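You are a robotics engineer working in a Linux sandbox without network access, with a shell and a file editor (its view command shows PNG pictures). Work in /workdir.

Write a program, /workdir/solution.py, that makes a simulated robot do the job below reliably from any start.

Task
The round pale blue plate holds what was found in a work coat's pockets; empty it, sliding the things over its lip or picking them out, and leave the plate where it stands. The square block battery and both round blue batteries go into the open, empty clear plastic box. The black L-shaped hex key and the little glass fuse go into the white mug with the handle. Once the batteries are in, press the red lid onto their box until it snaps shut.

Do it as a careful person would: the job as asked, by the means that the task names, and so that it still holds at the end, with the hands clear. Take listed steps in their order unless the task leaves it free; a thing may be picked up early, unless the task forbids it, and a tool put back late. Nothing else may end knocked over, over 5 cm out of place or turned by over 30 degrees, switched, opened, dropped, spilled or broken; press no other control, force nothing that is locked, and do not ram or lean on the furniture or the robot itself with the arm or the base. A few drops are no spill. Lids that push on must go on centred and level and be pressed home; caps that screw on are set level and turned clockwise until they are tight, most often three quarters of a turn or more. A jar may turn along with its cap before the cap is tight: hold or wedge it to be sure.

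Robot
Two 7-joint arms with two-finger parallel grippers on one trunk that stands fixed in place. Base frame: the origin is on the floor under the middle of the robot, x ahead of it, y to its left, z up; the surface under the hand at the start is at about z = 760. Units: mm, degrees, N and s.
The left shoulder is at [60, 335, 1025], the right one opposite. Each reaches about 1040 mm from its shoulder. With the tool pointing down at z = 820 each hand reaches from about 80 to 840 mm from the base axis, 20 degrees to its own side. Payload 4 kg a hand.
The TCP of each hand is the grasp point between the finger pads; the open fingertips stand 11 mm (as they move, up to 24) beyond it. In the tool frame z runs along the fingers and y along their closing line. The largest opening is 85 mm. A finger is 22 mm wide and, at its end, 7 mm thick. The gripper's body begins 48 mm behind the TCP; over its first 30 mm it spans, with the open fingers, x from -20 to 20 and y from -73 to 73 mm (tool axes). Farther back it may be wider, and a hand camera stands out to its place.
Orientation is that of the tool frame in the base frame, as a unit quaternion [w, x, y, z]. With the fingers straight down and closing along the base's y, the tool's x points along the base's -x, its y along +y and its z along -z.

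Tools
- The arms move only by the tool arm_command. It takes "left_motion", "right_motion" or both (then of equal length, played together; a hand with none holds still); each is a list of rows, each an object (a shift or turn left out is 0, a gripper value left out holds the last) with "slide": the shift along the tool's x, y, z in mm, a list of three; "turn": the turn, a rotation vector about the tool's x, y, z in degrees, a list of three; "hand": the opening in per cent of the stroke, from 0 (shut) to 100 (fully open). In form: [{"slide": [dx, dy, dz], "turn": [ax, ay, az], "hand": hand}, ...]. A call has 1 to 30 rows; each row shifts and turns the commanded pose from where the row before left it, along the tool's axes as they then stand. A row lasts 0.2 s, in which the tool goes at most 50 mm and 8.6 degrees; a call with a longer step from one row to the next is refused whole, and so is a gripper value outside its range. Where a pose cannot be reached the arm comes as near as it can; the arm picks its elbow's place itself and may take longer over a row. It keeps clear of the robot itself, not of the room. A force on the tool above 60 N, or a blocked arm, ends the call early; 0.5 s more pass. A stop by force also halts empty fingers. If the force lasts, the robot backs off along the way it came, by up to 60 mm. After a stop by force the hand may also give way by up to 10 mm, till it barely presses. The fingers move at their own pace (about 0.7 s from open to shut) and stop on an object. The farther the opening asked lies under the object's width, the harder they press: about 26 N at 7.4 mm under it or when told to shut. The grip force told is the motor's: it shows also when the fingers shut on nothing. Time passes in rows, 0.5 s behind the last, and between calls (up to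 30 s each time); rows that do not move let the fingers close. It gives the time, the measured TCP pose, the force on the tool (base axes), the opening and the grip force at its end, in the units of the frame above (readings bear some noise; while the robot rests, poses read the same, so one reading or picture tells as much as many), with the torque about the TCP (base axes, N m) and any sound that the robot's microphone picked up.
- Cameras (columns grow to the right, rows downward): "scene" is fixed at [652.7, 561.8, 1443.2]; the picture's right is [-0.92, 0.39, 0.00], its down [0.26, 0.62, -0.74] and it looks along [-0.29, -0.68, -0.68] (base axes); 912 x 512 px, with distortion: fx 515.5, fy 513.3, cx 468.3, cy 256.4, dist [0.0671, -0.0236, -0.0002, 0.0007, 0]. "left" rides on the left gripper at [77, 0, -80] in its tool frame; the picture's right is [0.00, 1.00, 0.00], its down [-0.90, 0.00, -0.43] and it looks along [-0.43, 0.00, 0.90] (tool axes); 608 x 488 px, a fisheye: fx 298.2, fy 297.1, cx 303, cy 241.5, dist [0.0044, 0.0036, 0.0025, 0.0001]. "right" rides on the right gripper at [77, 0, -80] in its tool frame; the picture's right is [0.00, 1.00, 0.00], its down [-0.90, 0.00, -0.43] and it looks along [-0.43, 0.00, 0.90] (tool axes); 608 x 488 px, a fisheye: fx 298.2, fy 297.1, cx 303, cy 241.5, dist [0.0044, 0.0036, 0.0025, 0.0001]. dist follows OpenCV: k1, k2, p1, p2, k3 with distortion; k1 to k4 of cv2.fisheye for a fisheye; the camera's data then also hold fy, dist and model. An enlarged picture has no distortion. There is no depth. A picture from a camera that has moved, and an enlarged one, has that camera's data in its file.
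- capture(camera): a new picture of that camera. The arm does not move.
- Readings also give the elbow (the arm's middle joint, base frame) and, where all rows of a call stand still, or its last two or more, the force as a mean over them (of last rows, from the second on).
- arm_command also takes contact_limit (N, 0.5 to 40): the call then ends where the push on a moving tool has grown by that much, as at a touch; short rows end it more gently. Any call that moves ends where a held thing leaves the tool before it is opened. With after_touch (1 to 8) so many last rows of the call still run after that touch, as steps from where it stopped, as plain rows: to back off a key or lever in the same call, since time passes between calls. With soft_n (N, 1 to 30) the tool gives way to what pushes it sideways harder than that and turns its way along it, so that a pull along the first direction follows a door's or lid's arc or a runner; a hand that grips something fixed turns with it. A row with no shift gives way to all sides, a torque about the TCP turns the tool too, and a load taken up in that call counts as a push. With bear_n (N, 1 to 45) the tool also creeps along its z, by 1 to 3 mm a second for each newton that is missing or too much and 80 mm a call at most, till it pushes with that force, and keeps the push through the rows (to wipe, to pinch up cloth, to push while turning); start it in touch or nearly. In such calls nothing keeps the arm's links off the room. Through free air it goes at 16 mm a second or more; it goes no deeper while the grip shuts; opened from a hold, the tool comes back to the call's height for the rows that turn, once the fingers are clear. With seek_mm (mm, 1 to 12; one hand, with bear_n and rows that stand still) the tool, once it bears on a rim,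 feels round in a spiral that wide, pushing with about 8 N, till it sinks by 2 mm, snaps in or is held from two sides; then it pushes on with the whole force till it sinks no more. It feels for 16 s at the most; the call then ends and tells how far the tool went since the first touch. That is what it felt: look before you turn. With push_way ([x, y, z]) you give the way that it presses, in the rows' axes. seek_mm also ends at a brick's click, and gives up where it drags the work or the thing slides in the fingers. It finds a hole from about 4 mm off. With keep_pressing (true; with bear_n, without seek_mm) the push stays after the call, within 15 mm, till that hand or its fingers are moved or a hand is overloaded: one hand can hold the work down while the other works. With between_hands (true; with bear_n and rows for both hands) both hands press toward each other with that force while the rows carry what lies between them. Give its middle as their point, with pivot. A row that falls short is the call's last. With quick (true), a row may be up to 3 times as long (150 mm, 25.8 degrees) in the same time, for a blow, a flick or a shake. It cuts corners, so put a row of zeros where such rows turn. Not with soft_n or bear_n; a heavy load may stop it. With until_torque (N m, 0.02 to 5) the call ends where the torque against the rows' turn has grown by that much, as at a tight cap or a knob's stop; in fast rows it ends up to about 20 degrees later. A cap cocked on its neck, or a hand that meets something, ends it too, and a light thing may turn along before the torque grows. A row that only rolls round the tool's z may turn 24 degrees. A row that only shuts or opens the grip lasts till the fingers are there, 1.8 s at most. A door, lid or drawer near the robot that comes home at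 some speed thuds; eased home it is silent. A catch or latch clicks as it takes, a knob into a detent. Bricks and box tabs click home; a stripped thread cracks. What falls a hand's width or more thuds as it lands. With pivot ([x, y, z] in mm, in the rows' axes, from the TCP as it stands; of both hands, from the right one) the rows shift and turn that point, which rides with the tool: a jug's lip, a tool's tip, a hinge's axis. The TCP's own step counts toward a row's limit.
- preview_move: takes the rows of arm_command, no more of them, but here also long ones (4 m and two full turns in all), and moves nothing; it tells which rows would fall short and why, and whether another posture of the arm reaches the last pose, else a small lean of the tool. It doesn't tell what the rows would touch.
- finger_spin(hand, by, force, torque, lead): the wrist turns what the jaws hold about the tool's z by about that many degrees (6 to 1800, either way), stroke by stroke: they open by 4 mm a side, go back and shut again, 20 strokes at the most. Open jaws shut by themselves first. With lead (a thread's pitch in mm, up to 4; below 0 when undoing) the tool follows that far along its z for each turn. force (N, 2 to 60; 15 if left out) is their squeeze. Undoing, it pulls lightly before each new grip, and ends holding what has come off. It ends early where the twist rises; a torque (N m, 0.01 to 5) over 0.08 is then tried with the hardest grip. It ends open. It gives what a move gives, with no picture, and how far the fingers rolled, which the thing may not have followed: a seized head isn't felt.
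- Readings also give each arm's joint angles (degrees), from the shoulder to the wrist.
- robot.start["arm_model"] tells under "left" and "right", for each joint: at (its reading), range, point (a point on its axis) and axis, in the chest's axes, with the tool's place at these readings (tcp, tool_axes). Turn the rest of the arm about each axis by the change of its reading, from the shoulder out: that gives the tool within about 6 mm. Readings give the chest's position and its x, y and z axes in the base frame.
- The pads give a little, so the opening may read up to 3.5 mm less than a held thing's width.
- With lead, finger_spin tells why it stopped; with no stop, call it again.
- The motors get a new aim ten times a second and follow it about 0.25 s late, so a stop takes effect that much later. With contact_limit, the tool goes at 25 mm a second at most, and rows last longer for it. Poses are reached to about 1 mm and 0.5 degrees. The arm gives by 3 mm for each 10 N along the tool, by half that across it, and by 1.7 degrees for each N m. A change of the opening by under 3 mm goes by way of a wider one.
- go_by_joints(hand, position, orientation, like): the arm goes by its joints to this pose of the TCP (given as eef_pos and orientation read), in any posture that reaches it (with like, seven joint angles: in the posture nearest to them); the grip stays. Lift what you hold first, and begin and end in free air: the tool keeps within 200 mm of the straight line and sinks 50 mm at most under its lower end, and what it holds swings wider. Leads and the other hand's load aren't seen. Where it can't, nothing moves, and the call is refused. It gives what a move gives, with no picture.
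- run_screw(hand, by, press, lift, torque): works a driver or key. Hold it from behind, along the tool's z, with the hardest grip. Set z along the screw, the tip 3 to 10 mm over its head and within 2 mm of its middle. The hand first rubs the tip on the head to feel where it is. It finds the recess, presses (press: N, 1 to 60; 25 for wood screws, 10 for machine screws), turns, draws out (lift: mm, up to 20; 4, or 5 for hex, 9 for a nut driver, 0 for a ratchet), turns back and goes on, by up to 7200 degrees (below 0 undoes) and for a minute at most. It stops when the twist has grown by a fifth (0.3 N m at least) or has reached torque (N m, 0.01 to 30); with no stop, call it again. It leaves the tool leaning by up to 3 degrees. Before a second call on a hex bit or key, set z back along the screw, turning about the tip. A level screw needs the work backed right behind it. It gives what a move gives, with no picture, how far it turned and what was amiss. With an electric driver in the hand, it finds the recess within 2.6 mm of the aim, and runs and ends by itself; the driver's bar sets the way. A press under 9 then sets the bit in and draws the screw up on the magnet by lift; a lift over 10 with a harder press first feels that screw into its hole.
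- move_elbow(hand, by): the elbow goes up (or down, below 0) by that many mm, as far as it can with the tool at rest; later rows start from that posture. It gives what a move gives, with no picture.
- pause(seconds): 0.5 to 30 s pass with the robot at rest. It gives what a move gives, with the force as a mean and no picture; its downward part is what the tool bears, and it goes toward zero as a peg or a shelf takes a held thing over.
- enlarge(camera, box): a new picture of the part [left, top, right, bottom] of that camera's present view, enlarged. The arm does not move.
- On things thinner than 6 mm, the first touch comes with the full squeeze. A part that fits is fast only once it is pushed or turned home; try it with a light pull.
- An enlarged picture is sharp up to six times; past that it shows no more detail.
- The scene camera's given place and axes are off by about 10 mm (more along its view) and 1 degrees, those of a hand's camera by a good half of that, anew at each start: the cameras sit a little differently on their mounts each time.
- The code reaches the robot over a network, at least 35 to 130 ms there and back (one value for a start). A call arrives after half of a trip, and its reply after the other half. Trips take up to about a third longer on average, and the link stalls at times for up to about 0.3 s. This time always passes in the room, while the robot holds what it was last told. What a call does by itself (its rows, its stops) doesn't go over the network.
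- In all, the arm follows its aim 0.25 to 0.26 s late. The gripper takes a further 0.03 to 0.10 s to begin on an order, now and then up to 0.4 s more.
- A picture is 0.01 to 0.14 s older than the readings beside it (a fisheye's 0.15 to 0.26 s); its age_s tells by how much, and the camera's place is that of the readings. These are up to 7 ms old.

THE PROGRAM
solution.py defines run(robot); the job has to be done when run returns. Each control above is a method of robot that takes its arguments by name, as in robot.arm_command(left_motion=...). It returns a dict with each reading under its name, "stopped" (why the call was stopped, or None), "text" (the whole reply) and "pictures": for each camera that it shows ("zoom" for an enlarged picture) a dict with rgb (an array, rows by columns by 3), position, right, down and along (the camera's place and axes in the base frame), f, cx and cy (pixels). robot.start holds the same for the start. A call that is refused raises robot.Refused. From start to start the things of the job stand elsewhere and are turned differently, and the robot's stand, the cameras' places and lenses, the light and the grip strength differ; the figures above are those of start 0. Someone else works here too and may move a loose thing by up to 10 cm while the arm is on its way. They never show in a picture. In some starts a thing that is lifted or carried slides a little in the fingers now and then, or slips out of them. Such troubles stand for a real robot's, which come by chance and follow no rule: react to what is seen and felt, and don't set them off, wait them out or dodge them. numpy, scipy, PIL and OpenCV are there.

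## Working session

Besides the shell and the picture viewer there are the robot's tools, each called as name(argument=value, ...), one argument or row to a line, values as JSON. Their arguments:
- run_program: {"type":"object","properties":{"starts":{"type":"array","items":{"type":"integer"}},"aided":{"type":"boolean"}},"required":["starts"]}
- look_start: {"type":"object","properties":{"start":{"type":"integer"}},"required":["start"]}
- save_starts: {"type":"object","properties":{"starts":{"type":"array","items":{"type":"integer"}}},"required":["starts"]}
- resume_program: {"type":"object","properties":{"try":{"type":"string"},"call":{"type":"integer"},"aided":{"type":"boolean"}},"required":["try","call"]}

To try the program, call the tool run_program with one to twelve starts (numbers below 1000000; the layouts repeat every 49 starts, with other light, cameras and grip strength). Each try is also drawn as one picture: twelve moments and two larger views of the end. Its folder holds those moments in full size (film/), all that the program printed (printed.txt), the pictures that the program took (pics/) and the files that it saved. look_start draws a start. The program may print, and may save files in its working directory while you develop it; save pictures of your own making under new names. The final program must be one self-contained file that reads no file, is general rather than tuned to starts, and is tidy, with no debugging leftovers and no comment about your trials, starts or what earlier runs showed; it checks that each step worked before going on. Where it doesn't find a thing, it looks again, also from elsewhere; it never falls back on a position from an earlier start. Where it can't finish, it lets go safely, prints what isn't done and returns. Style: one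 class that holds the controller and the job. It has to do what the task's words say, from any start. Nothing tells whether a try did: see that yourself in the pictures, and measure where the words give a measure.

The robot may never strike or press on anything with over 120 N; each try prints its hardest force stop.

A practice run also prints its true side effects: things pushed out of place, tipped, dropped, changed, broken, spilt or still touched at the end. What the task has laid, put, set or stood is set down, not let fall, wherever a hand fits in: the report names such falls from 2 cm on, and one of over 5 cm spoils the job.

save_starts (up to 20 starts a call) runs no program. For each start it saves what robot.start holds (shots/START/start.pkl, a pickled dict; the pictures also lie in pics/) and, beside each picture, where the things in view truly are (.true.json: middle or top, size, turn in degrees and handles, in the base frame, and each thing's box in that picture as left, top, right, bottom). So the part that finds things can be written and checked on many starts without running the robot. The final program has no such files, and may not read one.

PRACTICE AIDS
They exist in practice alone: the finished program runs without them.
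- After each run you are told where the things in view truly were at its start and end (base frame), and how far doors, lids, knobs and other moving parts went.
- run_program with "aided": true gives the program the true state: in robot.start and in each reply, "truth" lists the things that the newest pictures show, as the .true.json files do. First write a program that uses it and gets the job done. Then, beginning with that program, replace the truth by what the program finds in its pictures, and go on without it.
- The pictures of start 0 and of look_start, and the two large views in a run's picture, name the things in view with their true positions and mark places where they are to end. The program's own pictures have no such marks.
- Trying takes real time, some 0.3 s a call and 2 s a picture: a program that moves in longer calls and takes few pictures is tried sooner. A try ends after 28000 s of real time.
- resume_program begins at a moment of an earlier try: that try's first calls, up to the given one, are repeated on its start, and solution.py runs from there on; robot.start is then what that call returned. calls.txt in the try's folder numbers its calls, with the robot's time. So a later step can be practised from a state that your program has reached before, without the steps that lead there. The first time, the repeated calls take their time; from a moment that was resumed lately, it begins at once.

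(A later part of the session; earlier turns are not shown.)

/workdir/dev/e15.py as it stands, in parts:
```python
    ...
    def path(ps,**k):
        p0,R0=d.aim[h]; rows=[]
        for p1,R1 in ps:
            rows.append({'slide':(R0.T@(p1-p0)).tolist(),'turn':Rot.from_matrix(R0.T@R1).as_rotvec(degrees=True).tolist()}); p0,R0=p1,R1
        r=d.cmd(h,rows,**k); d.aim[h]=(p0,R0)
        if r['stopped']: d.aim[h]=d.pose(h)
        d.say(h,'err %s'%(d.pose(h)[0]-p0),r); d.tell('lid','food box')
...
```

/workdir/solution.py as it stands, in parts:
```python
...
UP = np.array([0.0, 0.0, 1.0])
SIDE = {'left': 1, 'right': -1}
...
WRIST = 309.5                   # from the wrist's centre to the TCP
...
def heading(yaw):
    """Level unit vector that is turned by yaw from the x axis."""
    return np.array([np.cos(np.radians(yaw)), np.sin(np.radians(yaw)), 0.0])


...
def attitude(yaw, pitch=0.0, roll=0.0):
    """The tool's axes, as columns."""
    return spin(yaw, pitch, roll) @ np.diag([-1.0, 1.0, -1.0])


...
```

run_program(
  starts=[12,8,16,4],
  aided=true,
)

```text
start 12: the program ran to its end; ended at 275 s after 217 calls; force stops 0; side effects: none; picture: runs/024_start12/film.png
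truly, at the start (base frame, mm): block battery middle [579.0, -53.0, 788.0], turned -90.0 degrees; food box middle [655.0, 289.0, 797.0], turned -96.0 degrees; aa battery middle [528.0, 6.0, 771.0], turned -94.0 degrees; aa battery middle [497.0, -32.0, 772.0], turned -88.0 degrees; glass fuse middle [589.0, 17.0, 767.0], turned -90.0 degrees; mug middle [480.0, -341.0, 807.0], turned -19.0 degrees; hex key middle [551.0, -20.0, 767.0], turned 0.0 degrees; precision screwdriver middle [427.0, 184.0, 772.0], turned 10.0 degrees; cross bit middle [424.0, 242.0, 775.0], turned 10.0 degrees; screwdriver swivel cap middle [430.0, 117.0, 769.0], turned to 0.0 degrees (shut 0.0, open 360.0); old toothbrush middle [448.0, 251.0, 771.0], turned -79.0 degrees; thin black cable middle [473.0, 100.0, 763.0]; tweezer leaf middle [490.0, 311.0, 767.0], turned to 3.2 degrees (shut 3.0, open 0.0); bent tweezers middle [495.0, 319.0, 763.0], turned 41.0 degrees; black extension lead middle [601.0, 122.0, 765.0]; plate middle [547.0, -18.0, 774.0], turned -90.0 degrees
truly, at the end (base frame, mm): food box middle [655.0, 288.0, 796.0], turned -96.0 degrees; glass fuse middle [457.0, -343.0, 770.0], turned -87.0 degrees; mug middle [480.0, -341.0, 807.0], turned -19.0 degrees; hex key middle [462.0, -341.0, 813.0], turned 81.0 degrees; charging port plate middle [447.0, 382.0, 769.0], turned -90.0 degrees; speaker module middle [444.0, 397.0, 767.0], turned -90.0 degrees; screen flex cable middle [494.0, 378.0, 770.0], turned -90.0 degrees; board flex cable middle [493.0, 399.0, 770.0], turned -90.0 degrees; phone battery middle [495.0, 397.0, 768.0], turned -90.0 degrees; sensor ribbon middle [511.0, 453.0, 775.0]; cross bit middle [424.0, 242.0, 775.0], turned 10.0 degrees; tweezer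 leaf middle [490.0, 311.0, 767.0], turned to 3.2 degrees (shut 3.0, open 0.0); old toothbrush middle [448.0, 251.0, 771.0], turned -79.0 degrees; bent tweezers middle [495.0, 319.0, 763.0], turned 41.0 degrees; opened phone middle [507.0, 397.0, 767.0], turned -90.0 degrees; flex bracket middle [536.0, 388.0, 770.0], turned -90.0 degrees
truly, parts that move: screwdriver swivel cap turns from 0 (shut) to 360 (open) degrees: 0 at the start, 0 to 0 on the way, 0 at the end; tweezer leaf turns from 3 (shut) to 0 (open) degrees: 3.2 at the start, 3.2 to 3.2 on the way, 3.2 at the end; kitchen scale tare button slides from 0 (shut) to 2 (open) mm: -0 at the start, -0 to -0 on the way, -0 at the end; syringe plunger slides from 0 (shut) to 42 (open) mm: -0 at the start, -0 to -0 on the way, -0 at the end
se_box           [716.4 -92.1 829.3] [90. 35. -0.] w 12.2 g 32.7 Fz -0.4 
  244.9 l travel<carry                 [717.1 -90.8 911.7] [90. 35. -0.] w 12.2 g 33.0 Fz -0.6 
  248.1 l travel<carry                 [714.3 332.3 910. ] [84. 35. -0.] w 12.2 g 32.8 Fz 0.0 
LID in hand {'name': 'lid', 'centre': [756.0, 319.0, 880.0], 'size': [170.0, 98.0, 17.0], 'yaw': -96.0, 'tilt': 0, 'foot_top_z': [872.0, 889.0]} expected [756.9 319.2 880.5]
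  250.8 l lay_lid<close_box            [610.3 300.4 895.6] [84. 35.  0.] w 12.2 g 33.1 Fz 1.0 
  251.8 l settle<lay_lid               [613.6 300.9 878.1] [84. 35. -0.] w 12.2 g 33.0 Fz -0.9 
  252.5 l settle<lay_lid               [613.6 301.1 878.5] [84. 35. -0.] w 12.2 g 33.1 Fz -0.2 
  253.3 l settle<lay_lid               [612.2 301.1 879.8] [84. 35. -0.] w 12.2 g 33.2 Fz 0.6 
  254.1 l settle<lay_lid               [613.9 300.3 878.4] [84. 35. -0.] w 12.2 g 32.5 Fz 0.0 
  254.8 l settle<lay_lid               [613.4 301.5 879.5] [84. 35. -0.] w 12.2 g 32.7 Fz -0.6 
  255.6 l settle<lay_lid               [612.7 299.9 878.4] [84. 35. -0.] w 12.2 g 32.5 Fz -0.2 
  258.1 l lower<lay_lid                [612.6 301.  858.9] [84. 35. -0.] w 12.2 g 32.8 Fz -1.0 
  258.9 l lay_lid<close_box            [612.4 301.  860.2] [84. 35. -0.] w 12.2 g 33.3 Fz 0.4 
  259.9 l grip<lay_lid                 [612.5 301.1 860.3] [84. 35. -0.] w 16.9 g 0.1 Fz -0.2 
  261.0 l lay_lid<close_box            [612.  300.8 890.3] [84. 35. -0.] w 16.9 g 0.1 Fz -0.1 
  262.7 l travel<press_lid             [657.6 316.7 931. ] [84.  0. -0.] w 0.0 g 26.7 Fz 0.5 
LID on box {'name': 'lid', 'centre': [654.0, 288.0, 827.0], 'size': [170.0, 98.0, 17.0], 'yaw': -96.0, 'tilt': 0, 'foot_top_z': [818.0, 835.0]} {'name': 'food box', 'centre': [655.0, 288.0, 796.0], 'size': [162.0, 90.0, 61.0], 'yaw': -96.0, 'tilt': 0, 'foot_top_z': [766.0, 827.0]}
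  265.2 l press_lid<close_box          [654.5 288.4 875.9] [84.  0. -0.] w 0.0 g 26.5 Fz -0.5 
  268.4 l lower<press_lid              [654.4 288.9 855.3] [84.  0. -0.] w 0.0 g 23.3 Fz 0.8 the force on the tool changed by as much as w
  270.6 l press_lid<close_box          [655.2 288.5 853.4] [84. -0. -1.] w 0.0 g 23.1 Fz 30.2  heard: snap
  271.7 l press_lid<close_box          [655.1 288.6 872.7] [84.  0. -0.] w 0.0 g 26.5 Fz 0.1 
lid True
  273.3 l travel<park                  [656.2 287.7 980. ] [84. -0. -0.] w 0.0 g 26.1 Fz 0.5 
  275.3 l travel<park                  [ 381.   380.9 1079.7] [90. -0. -0.] w 0.0 g 26.4 Fz 0.3

start 8: the program ran to its end; ended at 314 s after 248 calls; force stops 0; side effects: none; picture: runs/024_start8/film.png
truly, at the start (base frame, mm): block battery middle [378.0, -103.0, 788.0], turned -90.0 degrees; food box middle [440.0, 240.0, 797.0], turned -90.0 degrees; aa battery middle [328.0, -44.0, 771.0], turned -94.0 degrees; aa battery middle [297.0, -82.0, 772.0], turned -88.0 degrees; glass fuse middle [389.0, -33.0, 767.0], turned -90.0 degrees; mug middle [367.0, -268.0, 807.0], turned 130.0 degrees; hex key middle [351.0, -70.0, 767.0], turned 0.0 degrees; lid middle [560.0, -150.0, 778.0], turned -90.0 degrees; black extension lead middle [401.0, 72.0, 765.0]; plate middle [347.0, -68.0, 774.0], turned -90.0 degrees; extension lead coupler middle [482.0, -21.0, 768.0], turned -57.0 degrees; extension lead plug middle [523.0, 11.0, 768.0], turned -51.0 degrees; alcohol dispenser middle [640.0, 90.0, 801.0], turned -90.0 degrees; brown wire middle [229.0, -131.0, 762.0]; kitchen scale tare button middle [484.0, -395.0, 779.0], slid to -0.0 (shut 0.0, open 2.0); thin black cable middle [273.0, 50.0, 763.0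]
truly, at the end (base frame, mm): food box middle [440.0, 239.0, 796.0], turned -90.0 degrees; glass fuse middle [379.0, -291.0, 770.0], turned -93.0 degrees; mug middle [369.0, -266.0, 807.0], turned 126.0 degrees; hex key middle [376.0, -282.0, 806.0], turned 76.0 degrees; lid middle [440.0, 239.0, 827.0], turned -90.0 degrees; battery bracket middle [339.0, 371.0, 770.0], turned -90.0 degrees; sensor ribbon middle [311.0, 403.0, 775.0]; flex bracket middle [336.0, 338.0, 770.0], turned -90.0 degrees; used cotton swab middle [409.0, 387.0, 765.0], turned -69.0 degrees; syringe middle [423.0, 427.0, 771.0], turned -4.0 degrees; silicone repair mat middle [368.0, 378.0, 763.0], turned -90.0 degrees; syringe plunger middle [424.0, 461.0, 774.0], slid to -0.0 (shut 0.0, open 42.0); kitchen scale tare button middle [484.0, -395.0, 779.0], slid to -0.0 (shut 0.0, open 2.0); used cotton swab middle [370.0, 448.0, 765.0], turned 147.0 degrees; opened phone middle [307.0, 347.0, 767.0], turned -90.0 degrees; board flex cable middle [293.0, 349.0, 770.0], turned -90.0 degrees
truly, parts that move: kitchen scale tare button slides from 0 (shut) to 2 (open) mm: -0 at the start, -0 to -0 on the way, -0 at the end; tweezer leaf turns from 3 (shut) to 0 (open) degrees: 3.2 at the start, 3.2 to 3.2 on the way, 3.2 at the end; screwdriver swivel cap turns from 0 (shut) to 360 (open) degrees: 0 at the start, 0 to 0 on the way, 0 at the end; syringe plunger slides from 0 (shut) to 42 (open) mm: -0 at the start, -0 to -0 on the way, -0 at the end
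l<carry                 [493.8 295.7 908.6] [90. 20. -0.] w 11.9 g 32.5 Fz -0.3 
LID in hand {'name': 'lid', 'centre': [537.0, 293.0, 878.0], 'size': [170.0, 98.0, 17.0], 'yaw': -90.0, 'tilt': 3, 'foot_top_z': [864.0, 891.0]} expected [537.1 294.  880.7]
  285.4 l lay_lid<close_box            [396.6 242.2 890.4] [90. 20. -0.] w 11.9 g 32.4 Fz -0.4 
  286.2 l settle<lay_lid               [397.6 240.  875.3] [90. 19. -0.] w 11.9 g 33.2 Fz 0.4 
  287.2 l settle<lay_lid               [397.7 240.2 875.5] [90. 19. -0.] w 11.9 g 32.6 Fz -0.4 
  287.9 l settle<lay_lid               [396.4 240.9 875.4] [90. 19. -0.] w 11.9 g 32.7 Fz -0.5 
  288.7 l settle<lay_lid               [396.8 239.6 876.5] [90. 19. -0.] w 11.9 g 32.6 Fz 0.1 
  289.5 l settle<lay_lid               [396.5 240.8 876.3] [90. 19. -0.] w 11.9 g 32.8 Fz -0.2 
  290.3 l settle<lay_lid               [396.9 239.7 875.1] [90. 19. -0.] w 11.9 g 33.0 Fz -0.6 
  293.0 l lower<lay_lid                [396.2 240.4 860.9] [90. 19.  0.] w 11.9 g 33.0 Fz 0.0 the force on the tool changed by as much as w
  293.8 l lay_lid<close_box            [395.5 240.2 862.2] [90. 19. -0.] w 11.9 g 32.3 Fz -0.2 
  295.2 l grip<lay_lid                 [395.7 240.1 862.2] [90. 19. -0.] w 16.7 g 0.1 Fz 0.4 
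  296.6 l lay_lid<close_box            [395.  240.  891.8] [90. 19. -0.] w 16.7 g 0.1 Fz -0.2 
  297.7 l travel<press_lid             [440.  268.  928.4] [90.  0.  0.] w 0.0 g 26.4 Fz -1.1 
LID on box {'name': 'lid', 'centre': [439.0, 238.0, 831.0], 'size': [170.0, 98.0, 17.0], 'yaw': -90.0, 'tilt': 4, 'foot_top_z': [816.0, 845.0]} {'name': 'food box', 'centre': [440.0, 239.0, 796.0], 'size': [162.0, 90.0, 61.0], 'yaw': -90.0, 'tilt': 0, 'foot_top_z': [766.0, 827.0]}
  300.1 l press_lid<close_box          [439.8 238.6 877.6] [90.  0.  0.] w 0.0 g 26.8 Fz 0.8 
  303.0 l lower<press_lid              [440.2 238.6 860. ] [90.  0.  0.] w 0.0 g 26.6 Fz 1.0 the force on the tool changed by as much as w
  307.6 l press_lid<close_box          [441.9 240.  855.2] [90.  0. -0.] w 0.0 g 23.2 Fz 1.5 it sank and bears again, or is held from two  heard: snap
  309.7 l press_lid<close_box          [442.1 239.8 854.5] [90.  0. -0.] w 0.0 g 23.0 Fz 31.1 
  310.9 l press_lid<close_box          [443.  239.1 880.5] [90.  0. -0.] w 0.0 g 26.8 Fz 0.3 
lid True
  312.4 l travel<park                  [441.7 240.8 981.9] [90.  0. -0.] w 0.0 g 27.2 Fz 0.0 
  314.1 l travel<park                  [ 380.6  380.8 1079.2] [90.  0. -0.] w 0.0 g 26.9 Fz 0.7

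start 16: the program ran to its end; ended at 292 s after 219 calls; force stops 0; side effects: none; picture: runs/024_start16/film.png
truly, at the start (base frame, mm): block battery middle [379.0, -53.0, 788.0], turned -90.0 degrees; food box middle [455.0, 296.0, 797.0], turned 171.0 degrees; aa battery middle [328.0, 8.0, 771.0], turned -94.0 degrees; aa battery middle [297.0, -32.0, 772.0], turned -88.0 degrees; glass fuse middle [389.0, 17.0, 767.0], turned -90.0 degrees; mug middle [333.0, -325.0, 807.0], turned 27.0 degrees; hex key middle [351.0, -20.0, 767.0], turned 0.0 degrees; spudger middle [564.0, 362.0, 762.0], turned -81.0 degrees; alcohol dispenser middle [640.0, 140.0, 801.0], turned -90.0 degrees; clean cotton swab middle [623.0, 273.0, 762.0], turned -4.0 degrees; clean cotton swab middle [627.0, 256.0, 762.0], turned -7.0 degrees; black extension lead middle [401.0, 122.0, 765.0]; clean cotton swab middle [630.0, 241.0, 762.0], turned -10.0 degrees; flex bracket middle [336.0, 388.0, 770.0], turned -90.0 degrees; used cotton swab middle [409.0, 437.0, 765.0], turned -69.0 degrees; tweezer leaf middle [290.0, 311.0, 767.0], turned to 3.2 degrees (shut 3.0, open 0.0)
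truly, at the end (base frame, mm): food box middle [458.0, 295.0, 796.0], turned 171.0 degrees; glass fuse middle [306.0, -340.0, 770.0], turned -93.0 degrees; mug middle [333.0, -325.0, 807.0], turned 26.0 degrees; hex key middle [314.0, -341.0, 810.0], turned 78.0 degrees; lid middle [458.0, 295.0, 826.0], turned -9.0 degrees; flex bracket middle [336.0, 388.0, 770.0], turned -90.0 degrees; sensor ribbon middle [311.0, 453.0, 775.0]; kitchen scale tare button middle [484.0, -345.0, 779.0], slid to -0.0 (shut 0.0, open 2.0); used cotton swab middle [409.0, 437.0, 765.0], turned -69.0 degrees; opened phone middle [307.0, 397.0, 767.0], turned -90.0 degrees; silicone repair mat middle [368.0, 428.0, 763.0], turned -90.0 degrees; screen flex cable middle [294.0, 378.0, 770.0], turned -90.0 degrees; board flex cable middle [293.0, 399.0, 770.0], turned -90.0 degrees; phone battery middle [295.0, 397.0, 768.0], turned -90.0 degrees; syringe middle [423.0, 477.0, 771.0], turned -4.0 degrees; tweezer leaf middle [290.0, 311.0, 767.0], turned to 3.2 degrees (shut 3.0, open 0.0)
truly, parts that move: tweezer leaf turns from 3 (shut) to 0 (open) degrees: 3.2 at the start, 3.2 to 3.2 on the way, 3.2 at the end; kitchen scale tare button slides from 0 (shut) to 2 (open) mm: -0 at the start, -0 to -0 on the way, -0 at the end; screwdriver swivel cap turns from 0 (shut) to 360 (open) degrees: 0 at the start, 0 to 0 on the way, 0 at the end; syringe plunger slides from 0 (shut) to 42 (open) mm: -0 at the start, -0 to -0 on the way, -0 at the end
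 20. -0.] w 29.5 g 0.1 Fz -1.0 
  256.4 l grip<pick_lid                [516.6 -98.  809.6] [90. 20. -0.] w 11.8 g 13.8 Fz 0.7 
  257.5 l grip<pick_lid                [516.6 -98.  809.6] [90. 20. -0.] w 11.8 g 33.9 Fz -0.1 
  259.0 l pick_lid<close_box           [516.5 -97.6 830.1] [90. 20.  0.] w 11.8 g 33.6 Fz 0.8 
  261.0 l travel<carry                 [516.1 -97.1 909.7] [90. 20.  0.] w 11.8 g 33.7 Fz 0.1 
  264.4 l travel<carry                 [408.5 355.8 910.8] [171.  20.   0.] w 11.8 g 33.5 Fz 0.1 
LID in hand {'name': 'lid', 'centre': [418.0, 397.0, 879.0], 'size': [170.0, 98.0, 17.0], 'yaw': -9.0, 'tilt': 0, 'foot_top_z': [871.0, 888.0]} expected [417.5 397.9 879.3]
  267.3 l lay_lid<close_box            [448.1 251.8 896.2] [171.  20.  -0.] w 11.8 g 33.9 Fz -1.4 
  268.2 l settle<lay_lid               [448.5 251.6 879.9] [171.  20.   0.] w 11.8 g 34.0 Fz 0.4 
  269.0 l settle<lay_lid               [448.1 252.4 880. ] [171.  20.   0.] w 11.8 g 33.9 Fz -0.4 
  269.8 l settle<lay_lid               [448.  252.4 878.8] [171.  20.   0.] w 11.8 g 33.6 Fz -0.3 
  272.4 l lower<lay_lid                [448.  253.1 859.8] [171.  20.   0.] w 11.8 g 33.8 Fz -0.7 
  273.2 l lay_lid<close_box            [448.1 253.1 859.9] [171.  20.   0.] w 11.8 g 33.9 Fz -0.1 
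  274.3 l grip<lay_lid                 [448.1 253.1 859.9] [171.  20.   0.] w 16.9 g 0.0 Fz 0.0 
  275.5 l lay_lid<close_box            [447.6 252.9 891.2] [171.  20.   0.] w 16.9 g 0.1 Fz 0.0 
  276.8 l travel<press_lid             [428.5 299.6 930.2] [171.   0.   0.] w 0.0 g 27.2 Fz 0.3 
LID on box {'name': 'lid', 'centre': [457.0, 295.0, 827.0], 'size': [170.0, 98.0, 17.0], 'yaw': -9.0, 'tilt': 0, 'foot_top_z': [818.0, 835.0]} {'name': 'food box', 'centre': [457.0, 295.0, 796.0], 'size': [162.0, 90.0, 61.0], 'yaw': 171.0, 'tilt': 0, 'foot_top_z': [766.0, 827.0]}
  280.2 l press_lid<close_box          [457.  295.7 877.5] [171.   0.   0.] w 0.0 g 27.1 Fz 0.5 
  283.6 l lower<press_lid              [456.1 295.1 855.1] [171.   0.   0.] w 0.0 g 23.7 Fz 1.0 the force on the tool changed by as much as w
  285.9 l press_lid<close_box          [456.2 295.4 853.4] [171.   0.   0.] w 0.0 g 23.7 Fz 30.3  heard: snap
  287.1 l press_lid<close_box          [456.1 294.6 878.8] [171.   0.   0.] w 0.0 g 27.6 Fz -0.7 
lid True
  289.3 l travel<park                  [456.5 292.9 979.7] [171.   0.   0.] w 0.0 g 27.4 Fz 0.5 
  292.1 l travel<park                  [ 380.9  381.6 1080.4] [90.  0. -0.] w 0.0 g 27.6 Fz -0.3

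start 4: the program ran to its end; ended at 284 s after 214 calls; force stops 0; side effects: none; picture: runs/024_start4/film.png
truly, at the start (base frame, mm): block battery middle [529.0, -3.0, 788.0], turned -90.0 degrees; food box middle [590.0, 340.0, 797.0], turned -90.0 degrees; aa battery middle [478.0, 56.0, 771.0], turned -94.0 degrees; aa battery middle [447.0, 18.0, 772.0], turned -88.0 degrees; glass fuse middle [539.0, 67.0, 767.0], turned -90.0 degrees; mug middle [405.0, -309.0, 807.0], turned 91.0 degrees; hex key middle [501.0, 30.0, 767.0], turned 0.0 degrees; cross bit middle [374.0, 292.0, 775.0], turned 10.0 degrees; precision screwdriver middle [377.0, 234.0, 772.0], turned 10.0 degrees; old toothbrush middle [398.0, 301.0, 771.0], turned -79.0 degrees; screwdriver swivel cap middle [380.0, 167.0, 769.0], turned to 0.0 degrees (shut 0.0, open 360.0); plate middle [497.0, 32.0, 774.0], turned -90.0 degrees; thin black cable middle [423.0, 150.0, 763.0]; tweezer leaf middle [440.0, 361.0, 767.0], turned to 3.2 degrees (shut 3.0, open 0.0); brown wire middle [379.0, -31.0, 762.0]; white wire middle [372.0, -38.0, 762.0]
truly, at the end (base frame, mm): food box middle [590.0, 339.0, 796.0], turned -90.0 degrees; glass fuse middle [409.0, -336.0, 770.0], turned -94.0 degrees; mug middle [405.0, -310.0, 807.0], turned 93.0 degrees; hex key middle [400.0, -332.0, 810.0], turned 73.0 degrees; charging port plate middle [397.0, 432.0, 769.0], turned -90.0 degrees; cross bit middle [374.0, 292.0, 775.0], turned 10.0 degrees; old toothbrush middle [398.0, 301.0, 771.0], turned -79.0 degrees; tweezer leaf middle [440.0, 361.0, 767.0], turned to 3.2 degrees (shut 3.0, open 0.0); screen flex cable middle [444.0, 428.0, 770.0], turned -90.0 degrees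; speaker module middle [394.0, 447.0, 767.0], turned -90.0 degrees; bent tweezers middle [445.0, 369.0, 763.0], turned 41.0 degrees; board flex cable middle [443.0, 449.0, 770.0], turned -90.0 degrees; phone battery middle [445.0, 447.0, 768.0], turned -90.0 degrees; lid middle [590.0, 339.0, 826.0], turned -90.0 degrees; flex bracket middle [486.0, 438.0, 770.0], turned -90.0 degrees; opened phone middle [457.0, 447.0, 767.0], turned -90.0 degrees
truly, parts that move: screwdriver swivel cap turns from 0 (shut) to 360 (open) degrees: 0 at the start, 0 to 0 on the way, 0 at the end; tweezer leaf turns from 3 (shut) to 0 (open) degrees: 3.2 at the start, 3.2 to 3.2 on the way, 3.2 at the end; kitchen scale tare button slides from 0 (shut) to 2 (open) mm: -0 at the start, -0 to -0 on the way, -0 at the end
              [667.5 -48.2 809.7] [90. 20. -0.] w 12.0 g 42.4 Fz 1.7 
  253.5 l pick_lid<close_box           [666.8 -48.6 829.4] [90. 20. -0.] w 12.0 g 43.1 Fz 0.8 
  254.8 l travel<carry                 [665.8 -50.  912.6] [90. 20. -0.] w 12.0 g 42.9 Fz -0.7 
  258.0 l travel<carry                 [642.  399.1 910.5] [90. 20. -0.] w 12.0 g 42.8 Fz -0.1 
LID in hand {'name': 'lid', 'centre': [685.0, 397.0, 880.0], 'size': [170.0, 98.0, 17.0], 'yaw': -90.0, 'tilt': 0, 'foot_top_z': [871.0, 888.0]} expected [684.8 397.4 879.8]
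  260.6 l lay_lid<close_box            [548.5 339.3 896.7] [90. 20. -0.] w 12.0 g 42.6 Fz -0.6 
  261.4 l settle<lay_lid               [547.7 341.8 879.6] [90. 20. -0.] w 12.0 g 42.9 Fz -0.5 
  262.1 l settle<lay_lid               [546.9 340.4 879.3] [90. 20. -0.] w 12.0 g 43.1 Fz -0.2 
  262.9 l settle<lay_lid               [548.1 339.8 879.4] [90. 20. -0.] w 12.0 g 42.4 Fz -0.8 
  263.7 l settle<lay_lid               [546.9 340.5 879.4] [90. 20. -0.] w 12.0 g 43.1 Fz -0.6 
  264.4 l settle<lay_lid               [547.5 341.3 879.2] [90. 20.  0.] w 12.0 g 43.0 Fz -1.2 
  267.0 l lower<lay_lid                [546.5 340.3 860.1] [90. 20. -0.] w 12.0 g 43.5 Fz 1.8 
  267.8 l lay_lid<close_box            [546.5 340.5 860.3] [90. 20. -0.] w 12.0 g 42.6 Fz 0.4 
  269.1 l grip<lay_lid                 [546.6 340.6 860.2] [90. 20. -0.] w 16.7 g 0.1 Fz -0.4 
  270.3 l lay_lid<close_box            [546.9 340.  890.4] [90. 20. -0.] w 16.7 g 0.0 Fz -0.5 
  271.4 l travel<press_lid             [588.  368.7 930.5] [90.  0.  0.] w 0.0 g 34.6 Fz 0.0 
LID on box {'name': 'lid', 'centre': [590.0, 339.0, 827.0], 'size': [170.0, 98.0, 17.0], 'yaw': -90.0, 'tilt': 0, 'foot_top_z': [818.0, 835.0]} {'name': 'food box', 'centre': [590.0, 339.0, 796.0], 'size': [162.0, 90.0, 61.0], 'yaw': -90.0, 'tilt': 0, 'foot_top_z': [766.0, 827.0]}
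  273.9 l press_lid<close_box          [591.5 340.2 877.2] [90.  0.  0.] w 0.0 g 35.0 Fz 0.6 
  277.0 l lower<press_lid              [592.5 340.  855.3] [90.  0.  0.] w 0.0 g 33.1 Fz 0.9 the force on the tool changed by as much as w
  279.1 l press_lid<close_box          [592.8 339.7 853.6] [90.  0. -0.] w 0.0 g 33.2 Fz 29.9  heard: snap
  280.3 l press_lid<close_box          [592.4 339.3 874.9] [90.  0.  0.] w 0.0 g 34.8 Fz -0.2 
lid True
  281.7 l travel<park                  [592.8 338.7 980.8] [90.  0.  0.] w 0.0 g 34.7 Fz -0.3 
  283.6 l travel<park                  [ 379.4  378.8 1079.8] [90. -0. -0.] w 0.0 g 34.4 Fz -0.2
```

```bash
cd /workdir; for r in runs/023* runs/024*; do echo == $r; grep -E "MOVED|left the tool|KEY in|False|short" $r/printed.txt | cut -c1-330; done; ls runs/024_start8 | grep pkl | tr '\n' ' '
cat > dev/data.py <<'EOF'
import pickle,glob,cv2,numpy as np,os
from types import SimpleNamespace
def load(f):
    d=pickle.load(open(f,'rb')); d['rgb']=np.ascontiguousarray(cv2.imdecode(d['rgb'],1)[:,:,::-1]); v=SimpleNamespace(**d); v.run=f.split('/')[-2]; return v
def views(run,pat='*'): return [load(f) for f in sorted(glob.glob(f'{run}/v[0-9]*_{pat}.pkl'),key=lambda f:int(os.path.basename(f)[1:].split('_')[0]))]
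def sheet(ims,n,out='view/a.png',k=1,names=None):
    ims=[cv2.resize(np.ascontiguousarray(i if i.ndim==3 else np.dstack([i]*3)).astype(np.uint8),None,fx=k,fy=k,interpolation=cv2.INTER_AREA if k<1 else cv2.INTER_CUBIC) for i in ims]
    H=max(i.shape[0] for i in ims); W=max(i.shape[1] for i in ims); ims=[np.pad(i,((0,H-i.shape[0]),(0,W-i.shape[1]),(0,0))) for i in ims]
    for i,s in zip(ims,names or []): cv2.putText(i,s,(3,12),0,0.42,(0,255,0),1)
    while len(ims)%n: ims.append(ims[0]*0)
    cv2.imwrite(out,np.vstack([np.hstack(ims[i:i+n]) for i in range(0,len(ims),n)])[:,:,::-1])
EOF
python - <<'EOF'
import sys; sys.path.insert(0,'dev')
from data import *
V=views('runs/024_start8')[16:]
sheet([v.rgb for v in V],6,k=0.54,names=[v.tag for v in V])
EOF
```

```text
== runs/023_start3
KEY in hand {'name': 'hex key', 'centre': [240.0, -319.0, 905.0], 'size': [95.0, 36.0, 5.0], 'yaw': 80.0, 'tilt': 0, 'foot_top_z': [902.0, 907.0], 'handles': [[253.0, -331.0, 905.0]]} expected [ 248.4 -319.1  905.1]
== runs/024_start12
    4.5 l survey_bench<run             [637.  212.9 996.6] [ 7. 17.  0.] w 85.4 g 0.1 Fz 0.7  left hand out of reach, approached as far as the arm can: row 3 (row 3: joint 6 at its end (1 is at the shoulder); short by 5.0 mm and 2.0 degrees)
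KEY in hand {'name': 'hex key', 'centre': [450.0, -349.0, 908.0], 'size': [95.0, 36.0, 5.0], 'yaw': 80.0, 'tilt': 31, 'foot_top_z': [890.0, 925.0], 'handles': [[461.0, -361.0, 902.0]]} expected [ 456.6 -349.   907.5]
== runs/024_start16
KEY in hand {'name': 'hex key', 'centre': [299.0, -350.0, 909.0], 'size': [95.0, 36.0, 5.0], 'yaw': 80.0, 'tilt': 0, 'foot_top_z': [907.0, 912.0], 'handles': [[312.0, -362.0, 909.0]]} expected [ 306.9 -349.1  909.7]
  226.5 r put_key_in_mug<stow          [ 334.9 -314.7  872.8] [-100.  -55.   -0.] w 13.9 g 0.0 Fz -1.0  right hand out of reach, approached as far as the arm can: row 3 (row 3: joint 1, 6 at its end (1 is at the shoulder); short by 11.0 mm and 0.0 degrees)
== runs/024_start4
KEY in hand {'name': 'hex key', 'centre': [387.0, -342.0, 903.0], 'size': [95.0, 36.0, 5.0], 'yaw': 79.0, 'tilt': 0, 'foot_top_z': [900.0, 906.0], 'handles': [[400.0, -354.0, 903.0]]} expected [ 395.1 -342.   902.8]
== runs/024_start8
KEY in hand {'name': 'hex key', 'centre': [357.0, -299.0, 907.0], 'size': [95.0, 36.0, 5.0], 'yaw': 80.0, 'tilt': 1, 'foot_top_z': [904.0, 910.0], 'handles': [[370.0, -311.0, 907.0]]} expected [ 365.2 -298.7  906.8]
  211.6 r travel<carry                 [ 390.3 -278.3  975. ] [-100.  -48.   -0.] w 5.5 g 13.9 Fz -0.5  right hand out of reach, approached as far as the arm can: row 10 (row 10: joint 1, 6 at its end (1 is at the shoulder); short by 7.0 mm and 7.0 degrees)
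  212.4 r settle<put_key_in_mug        [ 390.3 -278.4  973.3] [-100.  -48.   -0.] w 5.5 g 13.4 Fz 0.0  right hand out of reach, approached as far as the arm can: row 1 (row 1: joint 1, 6 at its end (1 is at the shoulder); short by 20.0 mm and 7.0 degrees)
  214.1 r settle<put_key_in_mug        [ 391.2 -275.9  960.3] [-100.  -48.   -0.] w 5.5 g 14.1 Fz -0.5  right hand out of reach, approached as far as the arm can: row 1 (row 1: joint 1, 6 at its end (1 is at the shoulder); short by 7.0 mm and 0.0 degrees)
  215.8 r settle<put_key_in_mug        [ 392.4 -274.2  956.6] [-99. -48.  -1.] w 5.5 g 13.7 Fz -0.6  right hand out of reach, approached as far as the arm can: row 1 (row 1: joint 1, 6 at its end (1 is at the shoulder); short by 4.0 mm and 0.0 degrees)
  220.1 r put_key_in_mug<stow          [ 393.  -272.3  893.7] [-100.  -47.   -0.] w 5.5 g 13.3 Fz -0.1  right hand out of reach, approached as far as the arm can: row 14 (row 14: joint 1, 6 at its end (1 is at the shoulder); short by 6.0 mm and 0.0 degrees)
  226.7 r put_key_in_mug<stow          [ 393.4 -272.1  861.9] [-99. -47.  -0.] w 14.2 g 0.1 Fz -0.3  right hand out of reach, approached as far as the arm can: row 1 (row 1: joint 1, 6 at its end (1 is at the shoulder); short by 6.0 mm and 0.0 degrees)
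  258.7 l travel<carry                 [501.7 103.2 911.2] [90. 20. -0.] w 0.2 g 25.8 Fz 0.1 the held thing left the tool; the commanded p
MOVED lid namespace(at=array([ 560., -150.,  787.]), yaw=90.0) namespace(at=array([509., -35., 795.]), yaw=103.0)
v00_find_plate_l.pkl v01_find_plate_r.pkl v02_survey_bench_l.pkl v03_survey_bench_r.pkl v04_survey_bench_l.pkl v05_survey_bench_r.pkl v06_survey_bench_l.pkl v07_survey_bench_r.pkl v08_survey_bench_l.pkl v09_survey_bench_r.pkl v10_survey_bench_l.pkl v11_survey_bench_r.pkl v12_survey_bench_l.pkl v13_survey_bench_r.pkl v14_survey_bench_l.pkl v15_survey_bench_r.pkl v16_locate_l.pkl v17_locate_l.pkl v18_pick_l.pkl v19_aim_at_box_l.pkl v20_locate_l.pkl v21_locate_l.pkl v22_pick_l.pkl v23_aim_at_box_l.pkl v24_locate_l.pkl v25_pick_l.pkl v26_aim_at_box_l.pkl v27_locate_r.pkl v28_locate_r.pkl v29_pick_r.pkl v30_aim_at_mug_r.pkl v31_locate_r.pkl v32_pick_r.pkl v33_aim_at_mug_r.pkl v34_run_r.pkl v35_pick_lid_l.pkl v36_pick_lid_l.pkl v37_pick_lid_l.pkl v38_lay_lid_l.pkl v39_press_lid_l.pkl 
```

View /workdir/view/a.png

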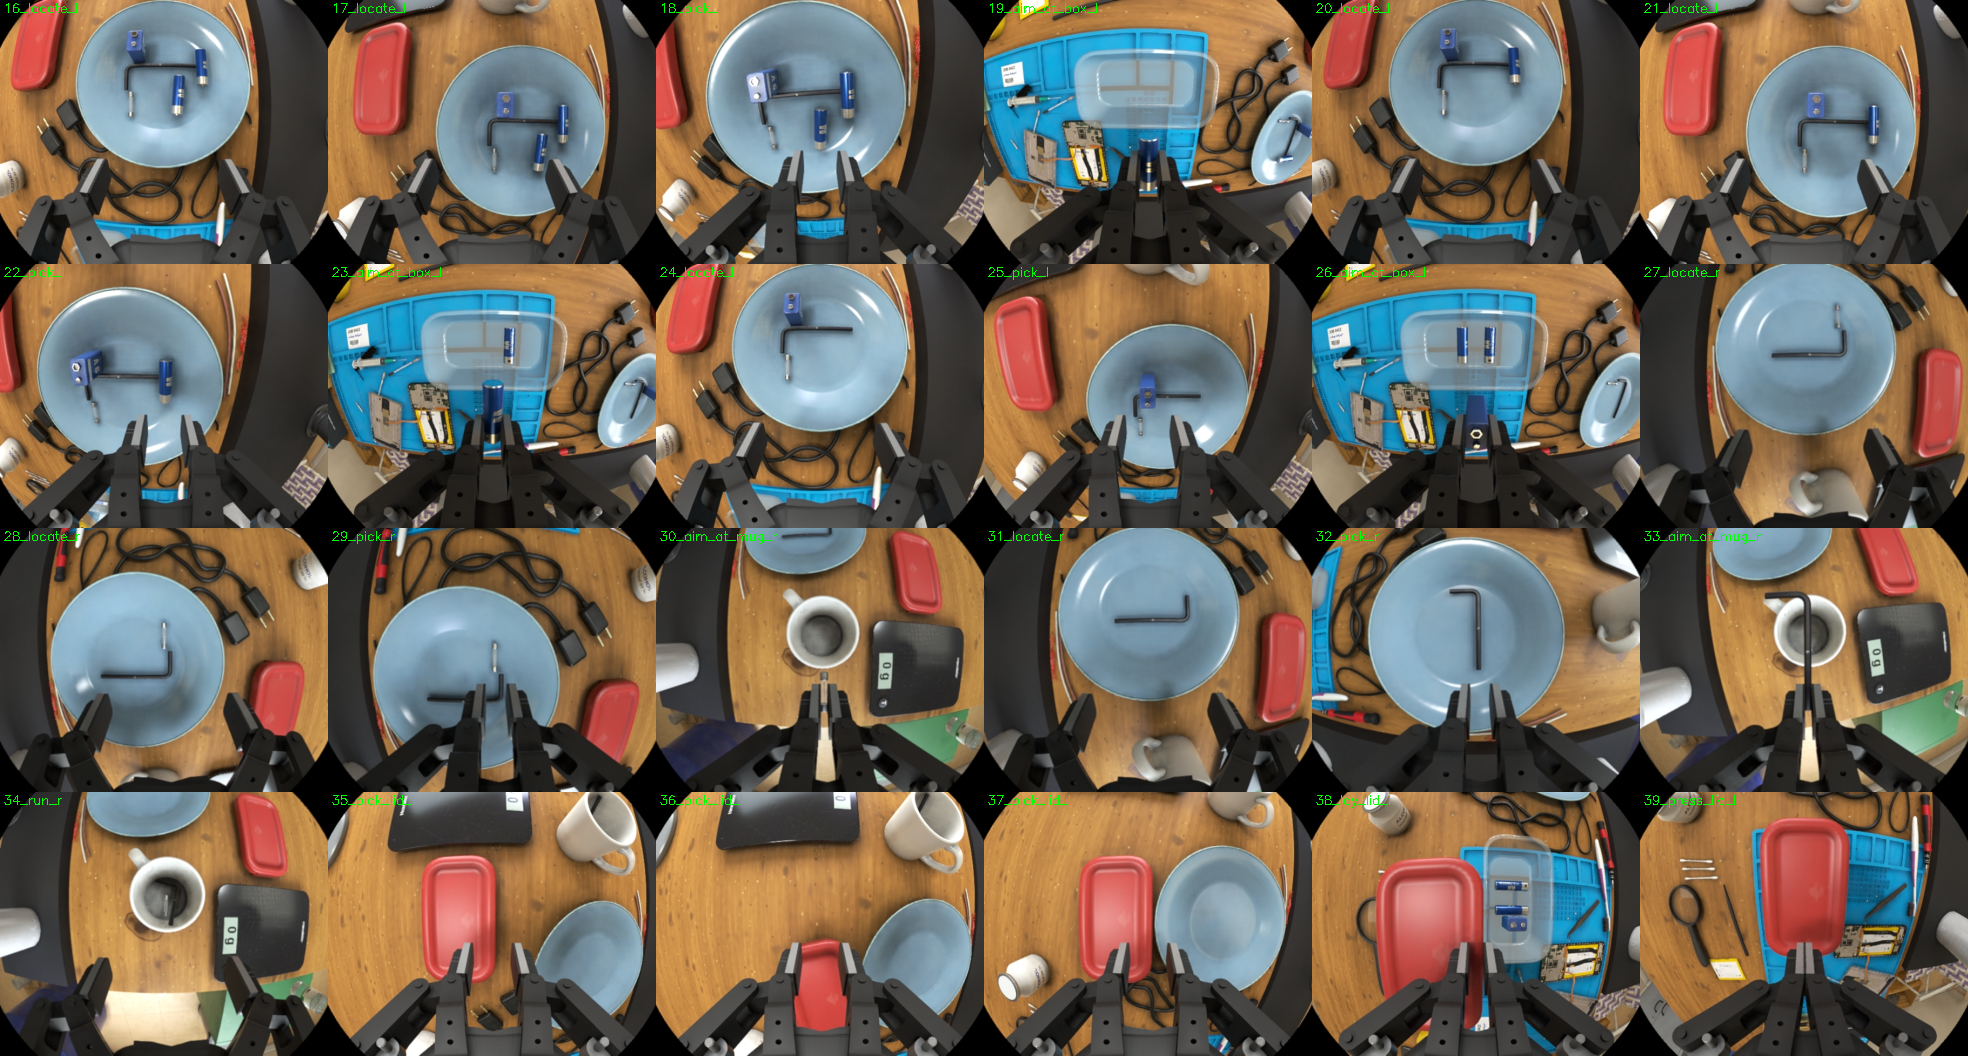

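```bash
cd /workdir; sed 's/the force on the tool changed by as much as w/TOUCH/' runs/024_start8/printed.txt | awk '$1+0>244 && $1+0<282' | cut -c1-130 | grep -v settle; cat > /tmp/t.py <<'EOF'
import pickle,numpy as np
np.set_printoptions(precision=3,suppress=True,linewidth=200)
s=pickle.load(open('/workdir/shots/0/start.pkl','rb'))
for h in ('left','right'):
    m=s['arm_model'][h]
    for k in ('point','axis','slides','tcp','tool_axes'): print(h,k,np.array(m[k]).tolist())
EOF
python /tmp/t.py; grep -h "KEY in" -A12 runs/024_start12/printed.txt | cut -c1-140 | sed 's/the force on the tool changed by as much as w/TOUCH/' | tail -11
```

```text
  248.0 l lower<pick_lid               [ 517.5 -149.   808.8] [90. 20. -0.] w 30.3 g 0.0 Fz 0.5 TOUCH
  252.8 l grip<pick_lid                [ 517.5 -148.1  809.9] [90. 20.  0.] w 11.7 g 13.9 Fz 1.3 
  253.8 l grip<pick_lid                [ 517.4 -148.1  809.9] [90. 20.  0.] w 11.7 g 33.1 Fz 0.5 
  255.2 l pick_lid<close_box           [ 517.1 -148.7  829.6] [90. 20.  0.] w 11.7 g 33.1 Fz -0.8 
  256.4 l travel<carry                 [ 517.  -149.3  910.9] [90. 20.  0.] w 11.7 g 32.6 Fz 0.1 
  258.7 l travel<carry                 [501.7 103.2 911.2] [90. 20. -0.] w 0.2 g 25.8 Fz 0.1 the held thing left the tool; the com
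  260.6 l travel<pick_lid              [ 518.8 -126.4  909.8] [90. 20.  0.] w 30.3 g 0.0 Fz 0.3 
  261.6 l travel<pick_lid              [ 515.9 -121.2  878.2] [90. 20. -0.] w 30.3 g 0.0 Fz 0.7 
  263.9 l travel<pick_lid              [ 514.4 -121.8  909.3] [90. 20. -0.] w 30.3 g 0.0 Fz -0.4 
  265.2 l travel<pick_lid              [459.6 -17.4 912.2] [103.  20.   0.] w 30.3 g 0.0 Fz -1.0 
  266.0 l travel<pick_lid              [462.4 -17.6 885.4] [103.  20.   0.] w 30.3 g 0.0 Fz -0.2 
  273.6 l lower<pick_lid               [466.7 -43.5 812. ] [103.  20.  -0.] w 30.3 g 0.1 Fz 0.0 
  276.6 l grip<pick_lid                [466.7 -43.5 814.2] [103.  20.  -0.] w 11.9 g 14.3 Fz 0.2 
  277.6 l grip<pick_lid                [466.6 -43.6 814.2] [103.  20.  -0.] w 11.9 g 32.9 Fz 0.6 
  278.9 l pick_lid<close_box           [466.  -43.8 833.2] [103.  20.  -0.] w 11.9 g 32.6 Fz -0.4 
  280.1 l travel<carry                 [465.9 -43.2 907.8] [103.  20.  -0.] w 11.9 g 33.0 Fz 0.0 
left point [[60.0, 330.0, -128.4], [60.3, 335.4, 0.0], [111.2, 339.1, 204.2], [158.6, 330.9, 409.1], [335.8, 222.3, 426.2], [427.4, 169.8, 434.5], [427.4, 169.6, 267.0]]
left axis [[0.0, 0.0, -1.0], [0.0527, 0.9986, 0.0], [0.2406, -0.0127, 0.9706], [0.5008, 0.8582, -0.1129], [0.8655, -0.4947, 0.0785], [0.4963, 0.8682, 0.0001], [0.0, 0.0001, -1.0]]
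left slides [False, False, False, False, False, False, False]
left tcp [427.4, 169.6, 125.0]
left tool_axes [[-1.0, 0.0002, 0.0], [0.0002, 1.0, 0.0001], [0.0, 0.0001, -1.0]]
right point [[60.0, -330.0, -128.4], [56.7, -334.2, 0.0], [113.9, -387.4, 195.5], [171.0, -431.1, 393.2], [324.1, -289.9, 402.9], [403.8, -220.2, 406.6], [403.8, -220.0, 239.2]]
right axis [[0.0, 0.0, 1.0], [0.6189, 0.7855, 0.0], [-0.2905, 0.2289, -0.9291], [-0.6211, 0.6935, 0.3651], [-0.7536, -0.6564, -0.0352], [-0.6568, 0.7541, 0.0001], [-0.0007, -0.0007, 1.0]]
right slides [False, False, False, False, False, False, False]
right tcp [404.0, -219.9, 97.1]
right tool_axes [[-1.0, 0.0006, -0.0007], [0.0006, 1.0, 0.0007], [0.0007, 0.0007, -1.0]]
  205.9 r travel<carry                 [ 478.4 -325.9  974.1] [-100.  -54.   -0.] w 4.8 g 30.0 Fz 0.6 
  206.8 r settle<put_key_in_mug        [ 477.8 -325.2  955.8] [-100.  -55.   -0.] w 4.8 g 30.1 Fz -0.9 
  210.8 r put_key_in_mug<stow          [ 477.3 -326.5  874.8] [-100.  -55.   -0.] w 4.8 g 30.4 Fz 0.4 
  213.0 r lower<put_key_in_mug         [ 477.3 -327.8  864.4] [-100.  -55.    0.] w 4.8 g 30.8 Fz -0.2 the force on the tool changed by as m
  214.7 r lower<put_key_in_mug         [ 477.6 -327.7  859.1] [-100.  -55.    0.] w 4.8 g 30.6 Fz 0.4 the force on the tool changed by as mu
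  215.6 r grip<put_key_in_mug          [ 478.1 -327.4  859.5] [-100.  -55.   -0.] w 13.4 g 0.1 Fz 0.8 
  217.4 r put_key_in_mug<stow          [ 482.8 -294.4  902.5] [-100.  -55.   -0.] w 14.0 g 0.1 Fz 0.2 
  218.5 r put_key_in_mug<stow          [ 483.2 -293.5  992.9] [-100.  -55.    0.] w 14.0 g 0.1 Fz -0.3 
key True
  221.3 r travel<look_at               [ 465.1 -394.9  924.1] [-90.  20.   0.] w 85.2 g 0.1 Fz 0.0 
  223.5 r travel<park                  [ 462.8 -395.2  979.2] [-90.  20.  -0.] w 85.2 g 0.1 Fz 0.2 
```

```bash
cd /workdir; cat > /tmp/t.py <<'EOF'
import sys; sys.path.insert(0,'/workdir')
from solution import *
def geo(hand,place,ang):
    z=attitude(*ang)[:,2]; W=place-WRIST*z; S=np.array([60,335*SIDE[hand],1025.]); d=np.linalg.norm(W-S); u=(W-S)/d
    a=(420.8**2-314.3**2+d*d)/2/d; n=UP-u*u[2]; n/=np.linalg.norm(n); E=S+a*u+np.sqrt(max(0,420.8**2-a*a))*n
    return round(d),round(np.degrees(np.arccos((W-E)@z/np.linalg.norm(W-E))))
for mug in [(230,-260),(245,-240),(260,-306),(260,-400),(378,-281),(318,-333),(390,-330),(464,-335),(560,-260),(590,-400)]:
    print(mug)
    for pitch in (-55,-45):
        print('   ',pitch,[(yaw,geo('right',np.array([*mug,975.])-15*heading(yaw),(yaw,pitch)),geo('right',np.array([*mug,860.])-15*heading(yaw),(yaw,pitch))[0]) for yaw in (-100,-85,-70,-55,-40,-25)])
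print(geo('left',np.array([647,212,980.]),(10,25)))
EOF
python /tmp/t.py
```

```text
(230, -260)
    -55 [(-100, (422, 92), 403), (-85, (394, 89), 373), (-70, (360, 85), 337), (-55, (322, 80), 296), (-40, (281, 77), 250), (-25, (239, 74), 203)]
    -45 [(-100, (408, 87), 375), (-85, (382, 84), 347), (-70, (351, 80), 313), (-55, (318, 77), 274), (-40, (282, 74), 232), (-25, (246, 72), 187)]
(245, -240)
    -55 [(-100, (446, 95), 428), (-85, (417, 90), 397), (-70, (382, 86), 360), (-55, (341, 81), 317), (-40, (297, 77), 269), (-25, (251, 73), 217)]
    -45 [(-100, (430, 89), 400), (-85, (404, 85), 371), (-70, (372, 81), 336), (-55, (336, 77), 296), (-40, (298, 73), 251), (-25, (258, 70), 203)]
(260, -306)
    -55 [(-100, (404, 89), 384), (-85, (368, 85), 345), (-70, (327, 80), 302), (-55, (283, 76), 253), (-40, (239, 72), 202), (-25, (196, 71), 149)]
    -45 [(-100, (392, 84), 358), (-85, (360, 80), 322), (-70, (324, 76), 281), (-55, (285, 73), 236), (-40, (247, 70), 188), (-25, (212, 71), 139)]
(260, -400)
    -55 [(-100, (342, 81), 317), (-85, (297, 77), 269), (-70, (251, 73), 217), (-55, (206, 70), 162), (-40, (167, 70), 108), (-25, (143, 76), 66)]
    -45 [(-100, (337, 77), 297), (-85, (298, 73), 252), (-70, (259, 70), 203), (-55, (221, 69), 152), (-40, (190, 72), 103), (-25, (173, 87), 65)]
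(378, -281)
    -55 [(-100, (501, 95), 484), (-85, (454, 88), 436), (-70, (402, 80), 381), (-55, (344, 72), 320), (-40, (283, 65), 253), (-25, (223, 59), 184)]
    -45 [(-100, (488, 89), 461), (-85, (447, 82), 417), (-70, (400, 74), 367), (-55, (350, 67), 311), (-40, (299, 59), 253), (-25, (251, 50), 194)]
(318, -333)
    -55 [(-100, (424, 88), 405), (-85, (379, 82), 358), (-70, (329, 76), 304), (-55, (276, 71), 245), (-40, (222, 66), 183), (-25, (173, 64), 117)]
    -45 [(-100, (414, 83), 382), (-85, (374, 77), 338), (-70, (331, 72), 289), (-55, (285, 66), 236), (-40, (241, 62), 180), (-25, (202, 57), 123)]
(390, -330)
    -55 [(-100, (480, 91), 463), (-85, (430, 83), 410), (-70, (373, 75), 351), (-55, (313, 68), 286), (-40, (252, 61), 217), (-25, (194, 54), 147)]
    -45 [(-100, (470, 85), 442), (-85, (425, 77), 394), (-70, (376, 70), 340), (-55, (325, 62), 283), (-40, (275, 53), 223), (-25, (231, 43), 166)]
(464, -335)
    -55 [(-100, (538, 94), 523), (-85, (482, 84), 465), (-70, (421, 74), 402), (-55, (357, 65), 333), (-40, (292, 56), 263), (-25, (234, 46), 197)]
    -45 [(-100, (528, 88), 504), (-85, (480, 78), 452), (-70, (426, 69), 395), (-55, (372, 58), 335), (-40, (319, 47), 276), (-25, (274, 34), 223)]
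(560, -260)
    -55 [(-100, (656, 108), 644), (-85, (601, 95), 587), (-70, (539, 82), 523), (-55, (472, 69), 455), (-40, (405, 57), 385), (-25, (343, 46), 319)]
    -45 [(-100, (643, 101), 623), (-85, (594, 89), 573), (-70, (540, 77), 516), (-55, (483, 64), 456), (-40, (427, 52), 396), (-25, (376, 38), 341)]
(590, -400)
    -55 [(-100, (623, 96), 610), (-85, (560, 82), 546), (-70, (493, 69), 477), (-55, (426, 56), 407), (-40, (365, 44), 342), (-25, (317, 33), 291)]
    -45 [(-100, (618, 91), 597), (-85, (563, 78), 539), (-70, (505, 64), 479), (-55, (449, 51), 419), (-40, (399, 37), 365), (-25, (362, 21), 324)]
(760, 132)
```

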